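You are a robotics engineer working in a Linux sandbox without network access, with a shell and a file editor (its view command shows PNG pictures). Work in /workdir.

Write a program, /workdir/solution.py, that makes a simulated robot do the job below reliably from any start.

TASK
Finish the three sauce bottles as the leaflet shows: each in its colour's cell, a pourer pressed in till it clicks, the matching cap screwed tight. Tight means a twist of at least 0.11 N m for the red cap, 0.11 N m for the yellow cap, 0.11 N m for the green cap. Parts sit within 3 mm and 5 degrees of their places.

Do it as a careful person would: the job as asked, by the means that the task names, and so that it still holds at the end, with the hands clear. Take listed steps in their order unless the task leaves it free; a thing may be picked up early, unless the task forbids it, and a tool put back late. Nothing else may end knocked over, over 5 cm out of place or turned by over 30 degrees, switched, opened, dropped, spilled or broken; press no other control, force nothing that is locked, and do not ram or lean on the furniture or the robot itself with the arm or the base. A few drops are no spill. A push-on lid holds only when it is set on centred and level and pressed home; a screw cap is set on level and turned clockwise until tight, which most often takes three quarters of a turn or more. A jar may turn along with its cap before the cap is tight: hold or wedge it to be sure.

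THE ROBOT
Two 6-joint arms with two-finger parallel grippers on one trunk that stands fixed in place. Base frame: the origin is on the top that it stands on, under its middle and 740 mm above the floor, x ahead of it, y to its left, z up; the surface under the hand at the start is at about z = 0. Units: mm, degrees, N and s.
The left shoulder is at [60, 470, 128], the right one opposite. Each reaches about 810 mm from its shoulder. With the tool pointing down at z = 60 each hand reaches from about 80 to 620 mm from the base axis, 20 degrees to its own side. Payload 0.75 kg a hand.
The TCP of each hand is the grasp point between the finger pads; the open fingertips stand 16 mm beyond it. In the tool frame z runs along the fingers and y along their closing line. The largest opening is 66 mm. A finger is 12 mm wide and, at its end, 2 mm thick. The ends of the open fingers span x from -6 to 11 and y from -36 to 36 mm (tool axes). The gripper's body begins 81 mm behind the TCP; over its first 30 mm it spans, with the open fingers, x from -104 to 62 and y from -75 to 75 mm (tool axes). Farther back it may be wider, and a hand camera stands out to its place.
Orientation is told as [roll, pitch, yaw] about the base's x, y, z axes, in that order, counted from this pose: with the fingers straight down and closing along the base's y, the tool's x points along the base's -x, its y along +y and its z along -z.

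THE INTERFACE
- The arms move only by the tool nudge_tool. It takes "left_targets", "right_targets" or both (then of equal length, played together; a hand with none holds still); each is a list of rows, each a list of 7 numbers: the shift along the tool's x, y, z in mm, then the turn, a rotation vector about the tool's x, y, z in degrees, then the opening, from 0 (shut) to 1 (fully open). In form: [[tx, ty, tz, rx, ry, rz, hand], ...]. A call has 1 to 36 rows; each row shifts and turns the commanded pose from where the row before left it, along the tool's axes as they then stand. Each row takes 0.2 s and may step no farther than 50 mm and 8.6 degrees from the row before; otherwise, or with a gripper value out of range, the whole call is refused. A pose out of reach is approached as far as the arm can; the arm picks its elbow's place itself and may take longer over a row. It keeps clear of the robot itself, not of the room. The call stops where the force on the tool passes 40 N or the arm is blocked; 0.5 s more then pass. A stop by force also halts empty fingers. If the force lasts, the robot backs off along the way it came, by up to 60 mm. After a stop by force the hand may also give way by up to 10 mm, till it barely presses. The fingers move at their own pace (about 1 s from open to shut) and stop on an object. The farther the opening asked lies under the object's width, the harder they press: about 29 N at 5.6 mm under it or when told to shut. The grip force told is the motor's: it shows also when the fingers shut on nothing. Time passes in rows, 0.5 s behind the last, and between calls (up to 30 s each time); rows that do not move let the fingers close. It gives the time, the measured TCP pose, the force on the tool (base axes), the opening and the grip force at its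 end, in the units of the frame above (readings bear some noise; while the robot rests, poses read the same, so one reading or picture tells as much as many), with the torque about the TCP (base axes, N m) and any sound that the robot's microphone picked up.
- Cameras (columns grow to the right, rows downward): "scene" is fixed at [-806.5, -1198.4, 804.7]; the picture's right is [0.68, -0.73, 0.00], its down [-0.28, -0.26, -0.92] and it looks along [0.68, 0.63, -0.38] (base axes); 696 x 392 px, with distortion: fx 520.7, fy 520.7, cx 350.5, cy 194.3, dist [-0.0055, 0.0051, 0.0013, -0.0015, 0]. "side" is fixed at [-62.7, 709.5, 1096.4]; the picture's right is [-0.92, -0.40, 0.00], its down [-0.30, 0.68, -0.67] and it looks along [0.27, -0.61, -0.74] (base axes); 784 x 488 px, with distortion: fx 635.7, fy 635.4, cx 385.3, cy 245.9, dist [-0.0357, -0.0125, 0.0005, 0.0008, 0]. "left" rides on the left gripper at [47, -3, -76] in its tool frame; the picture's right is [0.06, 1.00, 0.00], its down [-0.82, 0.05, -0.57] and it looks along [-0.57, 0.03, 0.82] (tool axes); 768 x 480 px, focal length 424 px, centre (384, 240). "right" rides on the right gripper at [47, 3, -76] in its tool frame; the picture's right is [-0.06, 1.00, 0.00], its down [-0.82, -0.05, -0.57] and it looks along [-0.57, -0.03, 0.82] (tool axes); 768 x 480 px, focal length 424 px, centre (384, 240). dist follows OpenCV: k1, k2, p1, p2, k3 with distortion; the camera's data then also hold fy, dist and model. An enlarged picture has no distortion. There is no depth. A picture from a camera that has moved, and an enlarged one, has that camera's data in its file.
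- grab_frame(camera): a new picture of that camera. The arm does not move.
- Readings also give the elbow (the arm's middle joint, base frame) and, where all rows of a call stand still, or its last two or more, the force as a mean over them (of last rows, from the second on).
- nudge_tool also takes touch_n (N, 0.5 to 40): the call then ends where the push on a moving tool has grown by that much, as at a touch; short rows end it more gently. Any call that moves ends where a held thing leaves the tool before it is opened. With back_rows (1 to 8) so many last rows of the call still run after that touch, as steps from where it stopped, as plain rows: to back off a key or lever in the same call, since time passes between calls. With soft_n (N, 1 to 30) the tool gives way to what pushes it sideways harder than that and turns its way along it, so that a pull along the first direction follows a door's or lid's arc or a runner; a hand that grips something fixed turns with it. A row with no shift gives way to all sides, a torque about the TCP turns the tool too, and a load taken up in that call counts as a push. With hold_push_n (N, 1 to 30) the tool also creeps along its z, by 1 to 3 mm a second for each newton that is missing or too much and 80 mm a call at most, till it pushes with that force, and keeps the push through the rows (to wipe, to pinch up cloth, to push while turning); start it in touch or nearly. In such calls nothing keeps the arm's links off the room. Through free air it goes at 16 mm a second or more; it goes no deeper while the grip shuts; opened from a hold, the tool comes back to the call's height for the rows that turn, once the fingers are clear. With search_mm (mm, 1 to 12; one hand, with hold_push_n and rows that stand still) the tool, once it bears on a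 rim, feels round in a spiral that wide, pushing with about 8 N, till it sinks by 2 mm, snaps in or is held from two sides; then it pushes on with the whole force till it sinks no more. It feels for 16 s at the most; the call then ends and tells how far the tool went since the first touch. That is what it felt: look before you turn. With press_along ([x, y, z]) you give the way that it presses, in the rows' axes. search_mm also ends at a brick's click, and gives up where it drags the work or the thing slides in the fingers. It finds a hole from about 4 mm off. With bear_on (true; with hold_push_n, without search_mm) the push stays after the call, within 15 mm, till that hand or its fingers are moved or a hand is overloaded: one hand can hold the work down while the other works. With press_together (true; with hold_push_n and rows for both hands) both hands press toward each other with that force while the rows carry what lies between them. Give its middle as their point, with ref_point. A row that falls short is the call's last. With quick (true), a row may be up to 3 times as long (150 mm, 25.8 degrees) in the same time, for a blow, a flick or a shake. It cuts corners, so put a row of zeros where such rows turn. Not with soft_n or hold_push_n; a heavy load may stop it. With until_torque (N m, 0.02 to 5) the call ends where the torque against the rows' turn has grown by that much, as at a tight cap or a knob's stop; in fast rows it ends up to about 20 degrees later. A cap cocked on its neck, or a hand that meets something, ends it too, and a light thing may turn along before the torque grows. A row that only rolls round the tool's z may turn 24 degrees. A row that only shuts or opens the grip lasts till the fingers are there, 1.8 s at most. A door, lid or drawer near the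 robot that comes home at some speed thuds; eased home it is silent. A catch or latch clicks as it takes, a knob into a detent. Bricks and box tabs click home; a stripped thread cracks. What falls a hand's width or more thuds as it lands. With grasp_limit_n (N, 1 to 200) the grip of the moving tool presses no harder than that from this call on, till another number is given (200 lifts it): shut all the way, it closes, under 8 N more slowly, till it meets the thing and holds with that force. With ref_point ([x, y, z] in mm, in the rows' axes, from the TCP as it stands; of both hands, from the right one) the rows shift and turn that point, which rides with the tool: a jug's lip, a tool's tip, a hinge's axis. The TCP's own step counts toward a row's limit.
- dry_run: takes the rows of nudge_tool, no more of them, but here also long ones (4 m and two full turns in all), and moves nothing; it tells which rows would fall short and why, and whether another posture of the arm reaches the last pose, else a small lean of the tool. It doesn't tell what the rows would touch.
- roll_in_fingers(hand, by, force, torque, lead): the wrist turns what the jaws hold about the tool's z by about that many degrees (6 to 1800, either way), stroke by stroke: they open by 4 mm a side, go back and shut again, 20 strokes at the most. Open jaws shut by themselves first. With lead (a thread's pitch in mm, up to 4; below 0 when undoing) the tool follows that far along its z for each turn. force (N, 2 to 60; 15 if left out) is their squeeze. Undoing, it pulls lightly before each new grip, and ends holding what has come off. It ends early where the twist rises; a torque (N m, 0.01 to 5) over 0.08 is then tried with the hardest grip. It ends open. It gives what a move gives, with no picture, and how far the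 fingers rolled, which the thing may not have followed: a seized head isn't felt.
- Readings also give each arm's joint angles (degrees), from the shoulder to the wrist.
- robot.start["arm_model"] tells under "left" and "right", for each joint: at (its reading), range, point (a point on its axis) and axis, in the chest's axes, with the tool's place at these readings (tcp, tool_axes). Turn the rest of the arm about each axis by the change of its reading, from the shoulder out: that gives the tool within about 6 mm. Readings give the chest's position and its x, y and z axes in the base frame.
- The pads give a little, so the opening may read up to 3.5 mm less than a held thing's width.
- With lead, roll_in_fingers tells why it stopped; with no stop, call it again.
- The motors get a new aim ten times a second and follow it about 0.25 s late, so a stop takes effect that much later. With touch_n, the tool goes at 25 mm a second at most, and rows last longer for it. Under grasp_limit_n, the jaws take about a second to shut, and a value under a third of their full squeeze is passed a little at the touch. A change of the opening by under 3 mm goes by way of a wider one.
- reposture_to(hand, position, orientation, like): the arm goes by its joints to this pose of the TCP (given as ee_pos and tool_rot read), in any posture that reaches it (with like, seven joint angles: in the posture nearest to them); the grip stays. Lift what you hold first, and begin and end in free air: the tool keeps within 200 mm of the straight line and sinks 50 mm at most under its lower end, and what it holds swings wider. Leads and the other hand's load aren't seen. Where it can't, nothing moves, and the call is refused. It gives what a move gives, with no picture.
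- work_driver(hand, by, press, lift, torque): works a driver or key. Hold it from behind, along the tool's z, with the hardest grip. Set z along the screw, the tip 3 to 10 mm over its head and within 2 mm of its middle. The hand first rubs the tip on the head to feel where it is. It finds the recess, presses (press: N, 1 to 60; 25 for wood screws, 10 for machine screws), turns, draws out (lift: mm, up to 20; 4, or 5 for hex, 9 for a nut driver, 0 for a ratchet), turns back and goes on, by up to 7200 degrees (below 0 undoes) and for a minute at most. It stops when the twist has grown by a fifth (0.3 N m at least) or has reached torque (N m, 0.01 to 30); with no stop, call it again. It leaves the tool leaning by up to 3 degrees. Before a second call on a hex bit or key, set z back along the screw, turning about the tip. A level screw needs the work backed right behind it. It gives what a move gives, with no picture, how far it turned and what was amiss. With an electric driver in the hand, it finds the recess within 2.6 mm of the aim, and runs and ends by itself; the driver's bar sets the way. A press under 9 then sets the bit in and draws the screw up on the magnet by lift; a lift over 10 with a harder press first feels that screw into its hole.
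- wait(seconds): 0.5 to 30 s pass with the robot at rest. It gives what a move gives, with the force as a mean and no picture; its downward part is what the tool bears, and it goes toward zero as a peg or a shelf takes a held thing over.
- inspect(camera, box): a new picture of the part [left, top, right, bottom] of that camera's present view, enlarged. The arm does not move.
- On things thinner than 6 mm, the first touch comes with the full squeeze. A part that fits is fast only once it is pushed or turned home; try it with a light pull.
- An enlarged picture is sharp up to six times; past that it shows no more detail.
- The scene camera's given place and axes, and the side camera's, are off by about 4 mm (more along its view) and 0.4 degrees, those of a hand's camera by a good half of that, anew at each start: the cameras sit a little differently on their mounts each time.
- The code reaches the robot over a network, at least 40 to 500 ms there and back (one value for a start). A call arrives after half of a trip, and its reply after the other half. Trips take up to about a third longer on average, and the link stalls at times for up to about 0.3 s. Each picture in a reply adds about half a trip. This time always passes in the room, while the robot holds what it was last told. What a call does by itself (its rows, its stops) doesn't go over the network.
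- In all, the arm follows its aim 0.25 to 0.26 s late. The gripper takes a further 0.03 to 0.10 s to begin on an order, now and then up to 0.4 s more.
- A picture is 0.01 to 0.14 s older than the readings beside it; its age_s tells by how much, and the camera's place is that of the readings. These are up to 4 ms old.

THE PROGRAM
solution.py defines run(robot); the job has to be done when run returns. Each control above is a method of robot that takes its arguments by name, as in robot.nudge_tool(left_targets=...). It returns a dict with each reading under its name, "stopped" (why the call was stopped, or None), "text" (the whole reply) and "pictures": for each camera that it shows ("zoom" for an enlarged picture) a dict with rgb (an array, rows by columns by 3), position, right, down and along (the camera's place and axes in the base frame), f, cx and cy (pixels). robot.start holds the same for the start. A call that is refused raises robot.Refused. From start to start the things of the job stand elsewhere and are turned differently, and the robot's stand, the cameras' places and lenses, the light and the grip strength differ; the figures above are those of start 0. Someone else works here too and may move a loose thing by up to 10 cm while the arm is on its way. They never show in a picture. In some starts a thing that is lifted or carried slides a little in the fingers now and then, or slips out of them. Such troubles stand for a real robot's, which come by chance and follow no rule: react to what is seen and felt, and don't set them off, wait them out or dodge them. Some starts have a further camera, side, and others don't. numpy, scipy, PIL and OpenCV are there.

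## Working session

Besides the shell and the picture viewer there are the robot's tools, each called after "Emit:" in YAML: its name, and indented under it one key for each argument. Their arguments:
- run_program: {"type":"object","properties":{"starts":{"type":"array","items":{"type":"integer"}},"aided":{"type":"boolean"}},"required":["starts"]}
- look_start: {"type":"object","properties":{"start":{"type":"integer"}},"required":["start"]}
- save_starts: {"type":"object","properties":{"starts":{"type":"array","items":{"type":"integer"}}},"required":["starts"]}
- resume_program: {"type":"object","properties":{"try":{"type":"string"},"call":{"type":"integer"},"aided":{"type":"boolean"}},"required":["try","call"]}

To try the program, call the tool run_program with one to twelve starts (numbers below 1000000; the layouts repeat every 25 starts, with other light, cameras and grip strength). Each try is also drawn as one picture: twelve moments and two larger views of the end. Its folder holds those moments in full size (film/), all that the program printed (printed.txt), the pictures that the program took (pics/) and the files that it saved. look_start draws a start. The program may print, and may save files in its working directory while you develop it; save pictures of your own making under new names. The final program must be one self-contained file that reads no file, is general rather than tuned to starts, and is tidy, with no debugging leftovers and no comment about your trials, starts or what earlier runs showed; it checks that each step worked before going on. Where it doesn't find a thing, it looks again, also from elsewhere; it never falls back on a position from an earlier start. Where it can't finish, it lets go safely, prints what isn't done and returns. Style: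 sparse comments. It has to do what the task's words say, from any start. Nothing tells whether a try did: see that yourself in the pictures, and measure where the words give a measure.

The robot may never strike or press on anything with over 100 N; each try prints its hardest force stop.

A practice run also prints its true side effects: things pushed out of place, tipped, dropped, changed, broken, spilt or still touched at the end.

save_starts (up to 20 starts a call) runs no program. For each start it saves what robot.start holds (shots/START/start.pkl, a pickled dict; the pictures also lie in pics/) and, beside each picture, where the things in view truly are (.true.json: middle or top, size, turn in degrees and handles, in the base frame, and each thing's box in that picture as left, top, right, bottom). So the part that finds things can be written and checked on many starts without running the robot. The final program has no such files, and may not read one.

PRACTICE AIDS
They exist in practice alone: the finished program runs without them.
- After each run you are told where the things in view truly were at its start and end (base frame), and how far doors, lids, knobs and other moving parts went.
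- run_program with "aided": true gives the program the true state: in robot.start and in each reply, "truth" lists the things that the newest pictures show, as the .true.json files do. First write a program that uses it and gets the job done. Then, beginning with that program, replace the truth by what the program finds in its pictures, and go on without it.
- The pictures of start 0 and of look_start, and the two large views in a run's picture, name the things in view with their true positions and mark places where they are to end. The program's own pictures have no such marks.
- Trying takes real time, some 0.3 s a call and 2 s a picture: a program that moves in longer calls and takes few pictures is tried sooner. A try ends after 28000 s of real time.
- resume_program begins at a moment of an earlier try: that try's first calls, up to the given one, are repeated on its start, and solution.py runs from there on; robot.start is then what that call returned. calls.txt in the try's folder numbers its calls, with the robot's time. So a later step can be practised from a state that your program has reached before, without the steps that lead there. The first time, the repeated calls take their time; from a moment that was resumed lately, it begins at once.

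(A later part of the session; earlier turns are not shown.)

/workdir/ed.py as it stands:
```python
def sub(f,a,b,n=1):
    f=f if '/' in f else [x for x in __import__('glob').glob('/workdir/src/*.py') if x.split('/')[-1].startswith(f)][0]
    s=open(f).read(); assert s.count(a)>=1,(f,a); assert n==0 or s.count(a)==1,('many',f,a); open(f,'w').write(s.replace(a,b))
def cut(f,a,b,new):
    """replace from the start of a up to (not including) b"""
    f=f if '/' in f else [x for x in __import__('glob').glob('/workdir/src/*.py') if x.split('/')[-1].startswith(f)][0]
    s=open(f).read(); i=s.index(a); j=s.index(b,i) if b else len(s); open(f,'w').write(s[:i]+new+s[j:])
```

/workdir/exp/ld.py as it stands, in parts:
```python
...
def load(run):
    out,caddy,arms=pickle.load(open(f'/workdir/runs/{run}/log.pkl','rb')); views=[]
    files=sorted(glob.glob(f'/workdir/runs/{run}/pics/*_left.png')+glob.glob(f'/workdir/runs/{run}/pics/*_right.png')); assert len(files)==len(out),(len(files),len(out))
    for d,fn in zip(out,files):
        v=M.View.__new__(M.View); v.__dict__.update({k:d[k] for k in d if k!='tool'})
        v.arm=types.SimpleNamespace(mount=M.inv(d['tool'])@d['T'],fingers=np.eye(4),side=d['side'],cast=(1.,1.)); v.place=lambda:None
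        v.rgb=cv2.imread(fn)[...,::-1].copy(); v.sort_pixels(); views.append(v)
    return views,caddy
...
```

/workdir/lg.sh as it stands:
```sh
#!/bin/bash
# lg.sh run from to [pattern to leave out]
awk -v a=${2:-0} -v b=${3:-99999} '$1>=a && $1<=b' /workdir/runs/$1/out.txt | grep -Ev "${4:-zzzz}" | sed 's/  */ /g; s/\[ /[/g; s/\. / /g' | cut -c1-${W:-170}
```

```bash
cd /workdir; python3 - <<'E'
import pickle,numpy as np
np.set_printoptions(precision=1,suppress=True)
R=pickle.load(open('/workdir/runs/029_start265/replies.pkl','rb'))
for k in (478,479,493,507,508,509):
    n,kw,r=R[k]
    print(k,r['stopped'],[l[:260] for l in r['text'].split('\n') if not l.startswith(('left_','chest','right_f','right_g','right_t','right joints'))]); print(np.array(kw['right_targets'])[:,:3].sum(0))
E
W=140 ./lg.sh 029_start265 506 512 'caddy|hollow'; cat src/c_arm.py | sed -n 1,110p
```

```text
478 None ['clock: 1071.8', 'right_ee_pos: [200.8, -478.9, 68.1]', 'right_joint angles: [0.2, -32.7, 0.0, 151.7, -3.1, 63.8, -31.7]', 'right_elbow: [-49.4, -471.6, 410.8]']
[0.7 1.8 2.5]
479 None ['clock: 1072.9', 'right_ee_pos: [200.6, -478.9, 67.9]', 'right_joint angles: [0.2, -32.7, 0.0, 151.8, -3.1, 63.8, -31.7]', 'right_elbow: [-49.4, -471.6, 410.8]', "right hand out of reach, approached as far as the arm can: row 1 (row 1: the arm would meet the robot's body; short by 4.0 mm and 0.0 degrees)"]
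[ 0.6  3.5 40.8]
493 None ['clock: 1100.8', 'right_ee_pos: [199.4, -476.5, 62.3]', 'right_joint angles: [1.0, -31.8, 0.0, 152.4, -2.9, 62.7, 24.4]', 'right_elbow: [-47.1, -471.5, 412.3]', "right hand out of reach, approached as far as the arm can: row 2 (row 2: the arm would meet the robot's body; short by 5.0 mm and 0.0 degrees)"]
[-1.   2.  38.9]
507 None ['clock: 1126.8', 'right_ee_pos: [199.7, -476.7, 25.4]', 'right_joint angles: [0.4, -24.8, 0.0, 156.8, -2.8, 51.4, -1.3]', 'right_elbow: [-11.2, -470.1, 423.2]']
[-3.2  1.7 39.7]
508 None ['clock: 1128.7', 'right_ee_pos: [199.6, -476.6, 23.9]', 'right_mean force: [0.05, -0.13, 7.7]', 'right_joint angles: [0.4, -24.3, 0.0, 156.9, -2.8, 51.0, -1.3]', 'right_elbow: [-9.1, -473.0, 426.6]']
[0. 0. 0.]
509 None ['clock: 1131.0', 'right_ee_pos: [198.2, -477.9, 54.9]', 'right_joint angles: [0.1, -31.0, 0.0, 153.6, -2.6, 60.6, -1.8]', 'right_elbow: [-42.3, -471.5, 416.8]']
[ -3.4  -2.7 -37.1]
 506 1124  r 7 [198.1 -477.2 65.6] g 46.7 F [-0.9 -0.6 7.9] tz 0.08 q6 -1.1
 506 1124 settle 2 [-0.8 0.5 -0.3 -0.1 0.3 0.1]
 507 1127  r 8 [199.7 -476.7 25.4] g 46.7 F [-1.2 -2.5 8.2] tz 0.07 q6 -1.3
 508 1129  r 3 [199.6 -476.6 23.9] g 29.9 F [1.5 -0.3 7.4] tz -0.04 q6 -1.3
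 508 1129 > lift right
 509 1131 truth red cap [200.0, -473.0, 49.0] -150.0 1
 509 1131  r 7 [198.2 -477.9 54.9] g 29.9 F [2.7 2 -10.8] tz 0.02 q6 -1.8
 510 1131 hold T[0.4 -0 21.7] z[0 -0 -100.] share 0.65 [-0.4 -0 -0.6 -0.1 -0.1 0 ]
 510 1131 < lift v510 
 510 1131 > enter right T[373.3 -212.4 130.5] z[0 0 -100.]
 510 1131 > line_up right T[373.3 -212.4 130.5] z[0 0 -100.]
 511 1131 hold T[0.4 -0 21.7] z[0 -0 -100.] share 0.64 [-0 -0 -0 -0 -0.1 0 ]
 512 1139 truth red cap [378.0, -267.0, 214.0] 47.0 0
 512 1139  r 28 [383 -274.3 219.8] g 29.9 F [-10.2 -6.6 -6.5] tz -0.03 q6 -165.6
# ---------------------------------------------------------------- the arms

UPPER, FOREARM, WRIST = np.array([60., 0, 300]), 300., 199.7
FLANGE = np.array([[0, 0, 1.], [0, 1, 0], [-1, 0, 0]])
FULL_REACH, SPARE, FULL_OPEN, TIP = norm(UPPER) + FOREARM, 12., 66., 15.7
# Spread of an arm's errors: joint zeros, tool offset, base offset, sag of shoulder, elbow and wrist.
ERROR_SPREAD = np.array([1, 1, 1, 3, 2, 2, 4, 3, 4, .5, .5, 2, 3, 3, 2, .3, .3, .3, .4, .4, .5])


class Kinematics:
    """The joints of one arm and the errors of its readings."""

    def __init__(self, side, start):
        self.side, self.sign = side, -1 if side == 'left' else 1
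        model = start['arm_model'][side]
        self.shoulder = np.array(model['point'][1], float) + np.round(start['chest position'])
        self.signs = np.array([self.sign, 1, 1, self.sign, 1, self.sign])
        limits = np.sort(np.delete(model['range'], 2, 0) * self.signs[:, None], axis=1)
        self.limits = np.clip(limits, np.c_[[-120, -180, 14, -115, 12, -180]], np.c_[[120, 180, 162, 115, 180, 180]])
        self.errors = np.zeros(len(ERROR_SPREAD))
        self.fingers = np.eye(4)

    def joint_axes(self, q):
        """A point on each joint's axis, its direction, and the pose of the tool."""
        waist = rz(q[0])
        upper = waist @ ry(q[1])
        elbow = self.shoulder + upper @ UPPER
        fore = upper @ ry(q[2] - 90)
        wrist = elbow + fore[:, 0] * FOREARM
        rolled = fore @ rx(q[3])
        hand = rolled @ ry(q[4]) @ rx(q[5])
        points = np.array([self.shoulder, self.shoulder, elbow, wrist, wrist, wrist])
        axes = np.array([UP, waist[:, 1], waist[:, 1], fore[:, 0], rolled[:, 1], hand[:, 0]])
        return points, axes, pose(wrist + hand[:, 0] * WRIST, hand @ FLANGE)

    def solve(self, T):
        """Joint angles for poses as the readings tell them, and how much reach is left over."""
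        d = T[..., :3, 3] - T[..., :3, 2] * WRIST - self.shoulder
        reach, upper, lean = np.linalg.norm(d, axis=-1), norm(UPPER), np.arctan2(UPPER[0], UPPER[2])
        span = np.clip(reach, 50, FULL_REACH - .01)
        waist = np.arctan2(d[..., 1], d[..., 0])
        shoulder = (np.arccos(d[..., 2] / reach) - lean
                    - np.arccos((upper ** 2 + span ** 2 - FOREARM ** 2) / (2 * upper * span)))
        elbow = np.pi + lean - np.arccos((upper ** 2 + FOREARM ** 2 - span ** 2) / (2 * upper * FOREARM))
        c, s, cp, sp = np.cos(waist), np.sin(waist), np.sin(shoulder + elbow), -np.cos(shoulder + elbow)
        fore = np.stack([c * cp, s * cp, -sp, -s, c, 0 * c, c * sp, s * sp, cp], -1).reshape(*c.shape, 3, 3)
        M = fore @ T[..., :3, :3] @ FLANGE.T
        wrist = (np.arctan2(M[..., 1, 0], -M[..., 2, 0]), np.arccos(np.clip(M[..., 0, 0], -1, 1)),
                 np.arctan2(M[..., 0, 1], M[..., 0, 2]))
        return np.stack([waist, shoulder, elbow, *wrist], -1) / RAD, FULL_REACH - reach

    def levers(self, joints):
        """How far gravity reaches out from shoulder, elbow and wrist, relative to a usual posture."""
        points, axes, T = joints
        d = T[:3, 3] - points[[1, 2, 4]]
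        return (d[:, 0] * axes[[1, 2, 4], 1] - d[:, 1] * axes[[1, 2, 4], 0]) / [300, 300, 200] - [1.5, .9, 0]

    def corrected(self, told, joints):
        """Where the hand really is when the readings give the pose told."""
        e, (points, axes, _) = self.errors, joints
        offsets = e[:6].copy()
        offsets[[1, 2, 4]] += e[18:] * self.levers(joints)
        T = told @ pose(e[6:9], turn(e[9:12]))
        for j in range(5, -1, -1):
            T = about(points[j], turn(axes[j] * offsets[j])) @ T
        return shifted(about(self.shoulder, turn(e[15:18])) @ T, e[12:15])

    def jacobian(self, joints, point):
        points, axes, _ = joints
        return np.c_[np.cross(axes, point - points) * RAD, axes].T

    def error_slopes(self, joints, point):
        J, T = self.jacobian(joints, point), joints[2]
        return np.c_[J, carry(T[:3, 3], point) @ np.kron(np.eye(2), T[:3, :3]), carry(self.shoulder, point),
                     J[:, [1, 2, 4]] * self.levers(joints)]

    def tool_at(self, q):
        joints = self.joint_axes(q)
        return self.corrected(joints[2], joints) @ self.fingers

    def rough_joints(self, T):
        """Like solve, for true poses of the fingers; the sag is left out."""
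        e = self.errors
        base = shifted(about(self.shoulder, turn(e[15:18])), e[12:15])
        q, spare = self.solve(inv(base) @ T @ inv(pose(e[6:9], turn(e[9:12])) @ self.fingers))
        return q - e[:6], spare

    def leeway(self, q):
        """How far the joints are from their limits."""
        return np.minimum(q - self.limits[:, 0], self.limits[:, 1] - q).min(-1)

    def joints_for(self, T, margin=2., spare=25.):
        """The joint readings at which the fingers really stand at T; None if too near a limit or the full reach."""
        q, left = self.rough_joints(T)
        if left < spare:
            return None
        q[[1, 2, 4]] -= self.errors[18:] * self.levers(self.joint_axes(q))
        return q if self.leeway(q) > margin else None


class Calibration:
    """Estimates both arms' errors and the caddy's pose from all sightings of the caddy."""
    FLOOR = np.diag([.25, .25, .25, .06, .06, .06]) ** 2

    def __init__(self, arms):
        self.arms, self.sightings, self.places, self.guesses = arms, [], [], []

    @property
    def caddy(self):
        x, y, yaw = self.places[-1]
```

```bash
cd /workdir && ls && cat mk.sh && wc -l src/*.py && cat src/h_plan.py
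```

```text
__pycache__
dev
ed.py
exp
lg.sh
mk.sh
mont.py
out.txt
pics
runs
shots
solution.py
src
start0
v
#!/bin/bash
cd /workdir; if [ "$1" = final ]; then cat src/*.py > solution.py; else cat src/*.py dev/wrap.py > solution.py; fi; python3 -m py_compile solution.py && wc -l solution.py
  136 src/a_geom.py
  287 src/b_view.py
  175 src/c_arm.py
  154 src/d_move.py
  204 src/e_parts.py
  137 src/f_room.py
  196 src/g_find.py
  222 src/h_plan.py
  258 src/i_rig.py
  317 src/j_job.py
 2086 total
# ---------------------------------------------------------------- planning

PAD = np.array([(np.interp(z, [-20, 0, 16], edge), 0, z) for z in TIP - np.arange(45.)
                for edge in ([-15, -7, -1.5], [17, 12, 9])])
DIAGONAL, STEP_COST, LYING_COST = 57., 100., 140.
Hold = collections.namedtuple('Hold', 'T slant width opening cost')


def holds(shape):
    """The ways in which a part can sit in the fingers."""
    for slant in np.arange(-112.5, 113, 7.5):
        R = ry(slant) @ DOWN
        for rank, (depth, low) in enumerate(shape.grips):
            pinch = np.array([0 if shape is CAP and not slant else 3.5, 0, TIP - depth])
            pad, low = (PAD - pinch) @ R, low + min(abs(slant) / 15, 2) * (shape is POURER)
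            T = pose(pinch - R[:, 2] * (low - pad[abs(pad[:, 0]) < shape.radius - 1, 2].min()), R)
            yield Hold(T, abs(slant), shape.width, shape.opening, 6 * rank)
            if shape is BOTTLE:
                yield Hold(T @ pose(R=rz(45)), abs(slant), DIAGONAL, FULL_OPEN, 40)


def snug_holds(shape):
    """Holds by the fingers' ends that serve to get a part out of a tight place."""
    if shape is BOTTLE:
        ways = [(rz(roll), 42 + abs(roll) / 2, -2, at, abs(roll) + abs(at - 50) / 2)
                for roll in (0, -18, 18) for at in (12, 30, 50, 66, 76)]
    else:
        ways = [(rx(skewed), np.ptp(shape.points @ rx(skewed)[1]), 2.5, shape.middle[2], 30 * (skewed % 90 > 0))
                for skewed in (0, -20, 20, -45, 45, -70, 70, 90)]
    for slant, (R, width, depth, at, cost) in itertools.product(range(-180, 180, 15), ways):
        R = ry(slant) @ DOWN @ R
        yield Hold(pose([3.5, 0, TIP - depth] - R[:, 2] * at, R), 90, width, width + 7, cost)


def drawn_back(tool, shape, hold):
    """The tool's pose, so far back that its fingers are clear of the part."""
    return tool @ pose(-UP * min(TIP - apply(hold, shape.points)[:, 2].min() + 12, 75))


def aligned(tool, hold, T, shape):
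    """The tool's pose, turned as little as may be, that brings the part it holds to T."""
    R = (tool @ hold)[:3, :3]
    R = swing(R[:, 2], T[:3, 2]) @ R
    if shape is BOTTLE:
        R = turn(-T[:3, 2] * wrap(heading(T[:3, :3].T @ R[:, 0]), 90)) @ R
    return pose(T[:3, 3], R) @ inv(hold)


def cheapest(costs, judge, limit=np.inf, patience=40):
    """The least sum of a first cost and what judge(index, room left) adds to it, and its index."""
    best, order = None, np.flatnonzero(costs < limit)
    for k in order[np.argsort(costs.flat[order])]:
        k = np.unravel_index(k, costs.shape)
        if costs[k] > limit - 1 or not patience:
            break
        total = costs[k] + judge(k, limit - costs[k])
        patience -= total < np.inf
        if total < limit:
            limit, best = total, k
    return (np.inf, None) if best is None else (limit, best)


def first_costs(arm, tools, opening, spare=SPARE):
    """What the postures for many tool poses cost; those out of reach or in the table are barred."""
    tilt = np.degrees(np.arccos(np.clip(-tools[..., 2, 2], -1, 1)))
    ends = (tools[..., 2, 3] + tools[..., 2, :3] @ [3.7, 0, TIP] - 5.3 * abs(tools[..., 2, 0])
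            - (opening / 2 + 2) * abs(tools[..., 2, 1]))
    palm = (tools[..., 2, 3:] + tools[..., 2, :3] @ PALM[:, :3].T - PALM[:, 3]).min(-1)
    q, left = arm.rough_joints(tools)
    leeway = arm.leeway(np.where(np.arange(6) == 2, np.maximum(q, 30), q))
    cost = (tilt ** 2 / 100 + np.maximum(48 - q[..., 2], 0) + .04 * abs(q[..., 3]) + .02 * abs(q[..., 5])
            + np.maximum(15 - leeway, 0))
    return np.where((tilt < 62) & (ends > .5) & (palm > 2.5) & (left > spare) & (leeway > -3), cost, np.inf)


def spins(step):
    return np.array([pose(R=rz(a)) for a in range(0, 360, step)])


class Plan:
    """Chooses how to take a part and where to bring it: to its place, or to a spot from which it can get there."""

    def __init__(self, arms, part):
        self.room, self.arms, self.part, self.place = part.room, arms, part, part.room.caddy @ part.home
        self.shape, self.holds = part.shape, list(holds(part.shape))
        self.spins = spins(90 if self.shape is BOTTLE else 15)
        self.direct = np.array([[self.to_place(arm, hold)[0] for hold in self.holds] for arm in arms])
        self.prospects = {}

    def strain(self, arm, poses, opening, skip=()):
        """What speaks against passing through poses."""
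        qs = [arm.reach(T) for T in poses]
        if any(q is None for q in qs):
            return np.inf
        free = self.room.clearance(arm, qs, opening, (self.part, *skip)).min()
        return max(16 - free, 0) ** 2 / 6 if free > 2.5 else np.inf

    def to_place(self, arm, hold):
        """The cost of fitting the part from this hold, and the tool's pose when it is home."""
        if hold.slant > self.shape.slant or hold.width != self.shape.width:
            return np.inf, None
        tools = self.place @ self.spins @ inv(hold.T)
        if self.shape is CAP:
            q, spare = arm.rough_joints(tools)
            costs = first_costs(arm, tools, hold.opening, -10) + 8 * np.maximum(22 - spare, 0) + .06 * (q[:, 5] + 180)
        else:
            costs = first_costs(arm, pose(UP * self.shape.entry) @ tools, hold.opening) + hold.slant / 2
        ups = [0, self.shape.entry + 15]
        cost, k = cheapest(costs, lambda k, _: self.strain(
            arm, [shifted(tools[k], UP * up) for up in ups] + [drawn_back(tools[k], self.shape, hold.T)],
            hold.opening, self.part.beneath))
        return cost, None if k is None else tools[k]

    def first_grasps(self, T, holds):
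        """The tool's poses for all holds round a part at T, and their first costs for each arm."""
        if self.shape is not BOTTLE:
            T = pose(T[:3, 3], rz(heading(T[:3, 2])) @ ry(angle(T[:3, 2], UP)))
        tools = T @ self.spins[:, None] @ np.array([inv(hold.T) for hold in holds])
        openings, own = np.array([(hold.opening, hold.cost) for hold in holds]).T
        costs = np.array([first_costs(arm, tools, openings) for arm in self.arms])
        for arm, tool in self.part.misses:
            costs[self.arms.index(arm)] += 50 * (abs(tools - tool) < [.3, .3, .3, 20]).all((-2, -1))
        return tools, costs + own + 60 * tools[..., 2, 1] ** 2

    def grasps(self, T, holds, onward, judge=lambda *_: 0, limit=np.inf):
        """The best grasp of the part at T, given what each arm and hold will cost further on."""
        tools, costs = self.first_grasps(T, holds)

        def judge_grasp(k, room):
            arm, hold, tool = self.arms[k[0]], holds[k[2]], tools[k[1:]]
            poses = [tool, drawn_back(tool, self.shape, hold.T), shifted(tool, UP * 25)]
            cost = self.strain(arm, poses, hold.opening, () if self.part.seat is None else self.part.beneath)
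            return cost + judge(k[0], k[2], room - cost) if cost < room else np.inf

        cost, k = cheapest(costs + onward[:, None], judge_grasp, limit)
        return (cost, None, None, None) if k is None else (cost, self.arms[k[0]], holds[k[2]], tools[k[1:]])

    def prospect(self, T):
        """Roughly what it would cost to fit the part from T."""
        slants = np.array([hold.slant for hold in self.holds])
        steps = 1 + np.isinf(self.direct).all(1)[:, None] + (slants > 53) + (slants > 83)
        onward = np.minimum(self.direct, STEP_COST * steps + np.minimum(slants, 53) ** 2 / 100)
        return self.grasps(T, self.holds, onward)[0]

    def spots(self):
        """Bare places on the table, what each costs for its want of room, and the prospect of standing there."""
        points = grid(np.arange(110, 471, 10), np.arange(-480, 481, 10), [0])
        free = np.minimum(self.free(points), 85) * map_at(self.room.seen, points)
        chosen = []
        for k in np.argsort(.02 * abs(points[:, 1]) - free):
            near = np.linalg.norm(points[chosen] - points[k], axis=1) < 25 + .2 * abs(points[k, 1])
            if free[k] > self.shape.radius + 16 and not near.any():
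                chosen.append(k)
        prospects = [self.prospect(pose(points[k])) for k in chosen]
        return points[chosen], (85 - free[chosen]) ** 2 / 150, np.array(prospects)

    def free(self, points):
        return np.minimum(self.room.distance(points * [1, 1, 0], [self.part]), map_at(self.room.cloth, points))

    def set_downs(self, arm, hold):
        """The part's poses for all spots and ways to set it down from a hold, and their first costs."""
        spots, costs, prospects = self.spots
        R = DOWN @ hold.T[:3, :3]
        axis = unit(cross(UP, R[:, 2])) if abs(R[2, 2]) < .99 else np.array([0, 1, 0])
        tilts = np.array(sorted({sign * rest for rest in self.shape.rests for sign in (-1, 1)}))
        ways = [turn(axis * tilt) @ swing(R[:, 2], UP) @ R for tilt in tilts]
        ways = [pose(-R @ self.shape.middle * [1, 1, 0] - UP * (self.shape.points @ R[2]).min(), R) for R in ways]
        poses = np.reshape([pose(spot) for spot in spots], (-1, 1, 1, 4, 4)) @ spins(30)[:, None] @ ways
        costs = costs + .01 * np.linalg.norm(spots - self.part.centre, axis=1)
        costs = costs[:, None] + np.where(abs(tilts) > 45, LYING_COST, tilts ** 2 / 12 + prospects[:, None])
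        return poses, costs[:, None] + first_costs(arm, poses @ inv(hold.T), hold.opening)

    def to_table(self, arm, hold, limit=np.inf):
        """The cost of setting the part down from this hold and going on from there, and the tool's pose for it."""
        poses, costs = self.set_downs(arm, hold)

        def judge(k, room):
            T, tool, balls = poses[k], poses[k] @ inv(hold.T), self.shape.balls
            lying, key = T[2, 2] < .7, (k[0], round(heading(T[:3, 2]) / 30) % 12, hold.width)
            if lying and key not in self.prospects:
                tight = (self.free(apply(T, balls[:, :3])) - balls[:, 3]).min() < 12
                self.prospects[key] = np.inf if tight else max(self.prospect(T) - LYING_COST, 0)
            cost = self.prospects[key] if lying else 0
            if cost < room:
                way = [tool, drawn_back(tool, self.shape, hold.T), shifted(tool, UP * 30)]
                cost += self.strain(arm, way, hold.opening)
            return cost

        cost, k = cheapest(costs, judge, limit, 25)
        return cost, None if k is None else poses[k] @ inv(hold.T)

    def detour(self, holds, shunned, limit):
        """The best grasp for setting the part down elsewhere."""
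        usable = np.isfinite(self.first_grasps(self.part.T, holds)[1]).any(1)
        least = np.array([[self.set_downs(arm, hold)[1].min(initial=np.inf) if usable[i, j] else np.inf
                           for j, hold in enumerate(holds)] for i, arm in enumerate(self.arms)])
        known = {}

        def judge(i, j, room):
            if (i, j) not in known:
                known[i, j] = self.to_table(self.arms[i], holds[j], least[i, j] + room + 20)[0] - least[i, j]
            return known[i, j]

        return self.grasps(self.part.T, holds, STEP_COST + least + shunned, judge, limit)

    def choose(self, favourite=None):
        """The best arm, hold and tool pose to take the part with; None for each if there is no way."""
        shunned = np.array([[25 * (favourite not in (None, arm))] for arm in self.arms])
        best = self.grasps(self.part.T, self.holds, self.direct + shunned)
        if best[0] > STEP_COST:
            best = min(best, self.detour(self.holds, shunned, best[0]), key=lambda grasp: grasp[0])
        if best[0] == np.inf:
            best = self.detour(list(snug_holds(self.shape)), shunned, np.inf)
        return best[1:]


def standing(T):
    """The upright pose on the table that a leaning part drops into."""
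    return pose(T[:3, 3] * [1, 1, 0], swing(T[:3, 2], UP) @ T[:3, :3])
```

```bash
cd /workdir && cp -r src /tmp/src_bak7 && python3 - <<'E'
import sys
sys.path.insert(0,'/workdir')
from ed import sub
sub('h', """    cost = (tilt ** 2 / 100 + np.maximum(48 - q[..., 2], 0) + .04 * abs(q[..., 3]) + .02 * abs(q[..., 5])
            + np.maximum(15 - leeway, 0))
""", """    folded = np.clip(q[..., 2] - 146, 0, 6)
    cost = (tilt ** 2 / 100 + np.maximum(48 - q[..., 2], 0) + .04 * abs(q[..., 3])
            + (.02 + .05 * folded) * abs(q[..., 5]) + np.maximum(15 - leeway, 0))
""")
E
./mk.sh && grep -n "folded" solution.py; grep 'TROUBLE' runs/029_start265/out.txt | head
```

```text
2222 solution.py
1360:    folded = np.clip(q[..., 2] - 146, 0, 6)
1362:            + (.02 + .05 * folded) * abs(q[..., 5]) + np.maximum(15 - leeway, 0))
 479  1073 !  take TROUBLE the fingers did not get round it
 479  1073 !  advance TROUBLE the fingers did not get round it
 493  1101 !  take TROUBLE the fingers did not get round it
 493  1101 !  advance TROUBLE the fingers did not get round it
```

Emit:
run_program:
  starts: [265,65]
  aided: true

```text
start 265: the program ran to its end; ended at 1177 s after 514 calls; force stops 0; side effects: none; picture: runs/030_start265/film.png
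truly, at the start (base frame, mm): marble caddy middle [386.0, -144.0, 23.0], turned 77.0 degrees; red sauce bottle middle [317.0, -14.0, 21.0], turned -91.0 degrees; yellow sauce bottle middle [368.0, 188.0, 56.0], turned 91.0 degrees; green sauce bottle middle [245.0, 4.0, 56.0], turned 145.0 degrees; white pourer middle [272.0, -94.0, 12.0], turned 176.0 degrees; red cap middle [200.0, -473.0, 18.0], turned -149.0 degrees; white pourer middle [302.0, -320.0, 22.0], turned 2.0 degrees; yellow cap middle [206.0, -351.0, 18.0], turned -17.0 degrees; white pourer middle [391.0, -397.0, 22.0], turned 4.0 degrees; green cap middle [206.0, -203.0, 18.0], turned -105.0 degrees; red napkin middle [351.0, 410.0, 13.0]; cap board middle [340.0, -390.0, 10.0], turned -90.0 degrees; pepper sauce leaflet middle [594.0, -143.0, 133.0], turned -91.0 degrees
truly, at the end (base frame, mm): marble caddy middle [386.0, -144.0, 23.0], turned 77.0 degrees; red sauce bottle middle [369.0, -218.0, 68.0], turned -15.0 degrees; yellow sauce bottle middle [386.0, -144.0, 68.0], turned -15.0 degrees; green sauce bottle middle [404.0, -70.0, 68.0], turned 165.0 degrees; white pourer middle [404.0, -70.0, 127.0], turned 165.0 degrees; red cap middle [369.0, -218.0, 126.0], turned 45.0 degrees; white pourer middle [386.0, -144.0, 127.0], turned 44.0 degrees; yellow cap middle [386.0, -144.0, 126.0], turned 171.0 degrees; white pourer middle [369.0, -218.0, 127.0], turned 14.0 degrees; green cap middle [404.0, -70.0, 126.0], turned 34.0 degrees; red napkin middle [351.0, 410.0, 13.0]; cap board middle [340.0, -390.0, 10.0], turned -90.0 degrees; blue dish cloth middle [331.0, -672.0, 19.0]; bottle board middle [340.0, 110.0, 5.0], turned -90.0 degrees
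All three bottles are finished.
514 calls

start 65: the program ran to its end; ended at 1056 s after 503 calls; force stops 0; side effects: none; picture: runs/030_start65/film.png
truly, at the start (base frame, mm): marble caddy middle [386.0, -144.0, 23.0], turned 77.0 degrees; red sauce bottle middle [317.0, -15.0, 21.0], turned -91.0 degrees; yellow sauce bottle middle [368.0, 188.0, 56.0], turned 90.0 degrees; green sauce bottle middle [245.0, 4.0, 56.0], turned 145.0 degrees; white pourer middle [272.0, -94.0, 12.0], turned 176.0 degrees; red cap middle [200.0, -473.0, 18.0], turned -149.0 degrees; white pourer middle [302.0, -320.0, 22.0], turned 2.0 degrees; yellow cap middle [206.0, -351.0, 18.0], turned -18.0 degrees; white pourer middle [391.0, -397.0, 22.0], turned 4.0 degrees; green cap middle [206.0, -203.0, 18.0], turned -105.0 degrees; bottle board middle [340.0, 110.0, 5.0], turned -90.0 degrees; cap board middle [340.0, -390.0, 10.0], turned -90.0 degrees; pepper sauce leaflet middle [594.0, -143.0, 133.0], turned -91.0 degrees; blue dish cloth middle [331.0, -672.0, 19.0]; red napkin middle [351.0, 409.0, 13.0]
truly, at the end (base frame, mm): marble caddy middle [386.0, -144.0, 23.0], turned 77.0 degrees; red sauce bottle middle [369.0, -218.0, 68.0], turned -14.0 degrees; yellow sauce bottle middle [386.0, -144.0, 68.0], turned -15.0 degrees; green sauce bottle middle [404.0, -70.0, 68.0], turned 166.0 degrees; white pourer middle [404.0, -70.0, 127.0], turned 161.0 degrees; red cap middle [369.0, -218.0, 126.0], turned 55.0 degrees; white pourer middle [386.0, -144.0, 127.0], turned 41.0 degrees; yellow cap middle [386.0, -144.0, 126.0], turned 161.0 degrees; white pourer middle [369.0, -218.0, 127.0], turned 15.0 degrees; green cap middle [404.0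, -70.0, 126.0], turned 32.0 degrees; red napkin middle [351.0, 409.0, 13.0]; cap board middle [340.0, -390.0, 10.0], turned -90.0 degrees; blue dish cloth middle [331.0, -672.0, 19.0]; bottle board middle [340.0, 110.0, 5.0], turned -90.0 degrees
All three bottles are finished.
503 calls
```

```bash
cd /workdir && for s in 265 65; do echo == $s; grep 'advance TROUBLE' runs/030_start$s/out.txt; grep -c "robot's body" runs/030_start$s/out.txt; done; ./mk.sh final; awk 'length>120' solution.py | wc -l; cp solution.py v/final_031.py
```

```text
== 265
0
== 65
0
2087 solution.py
0
```

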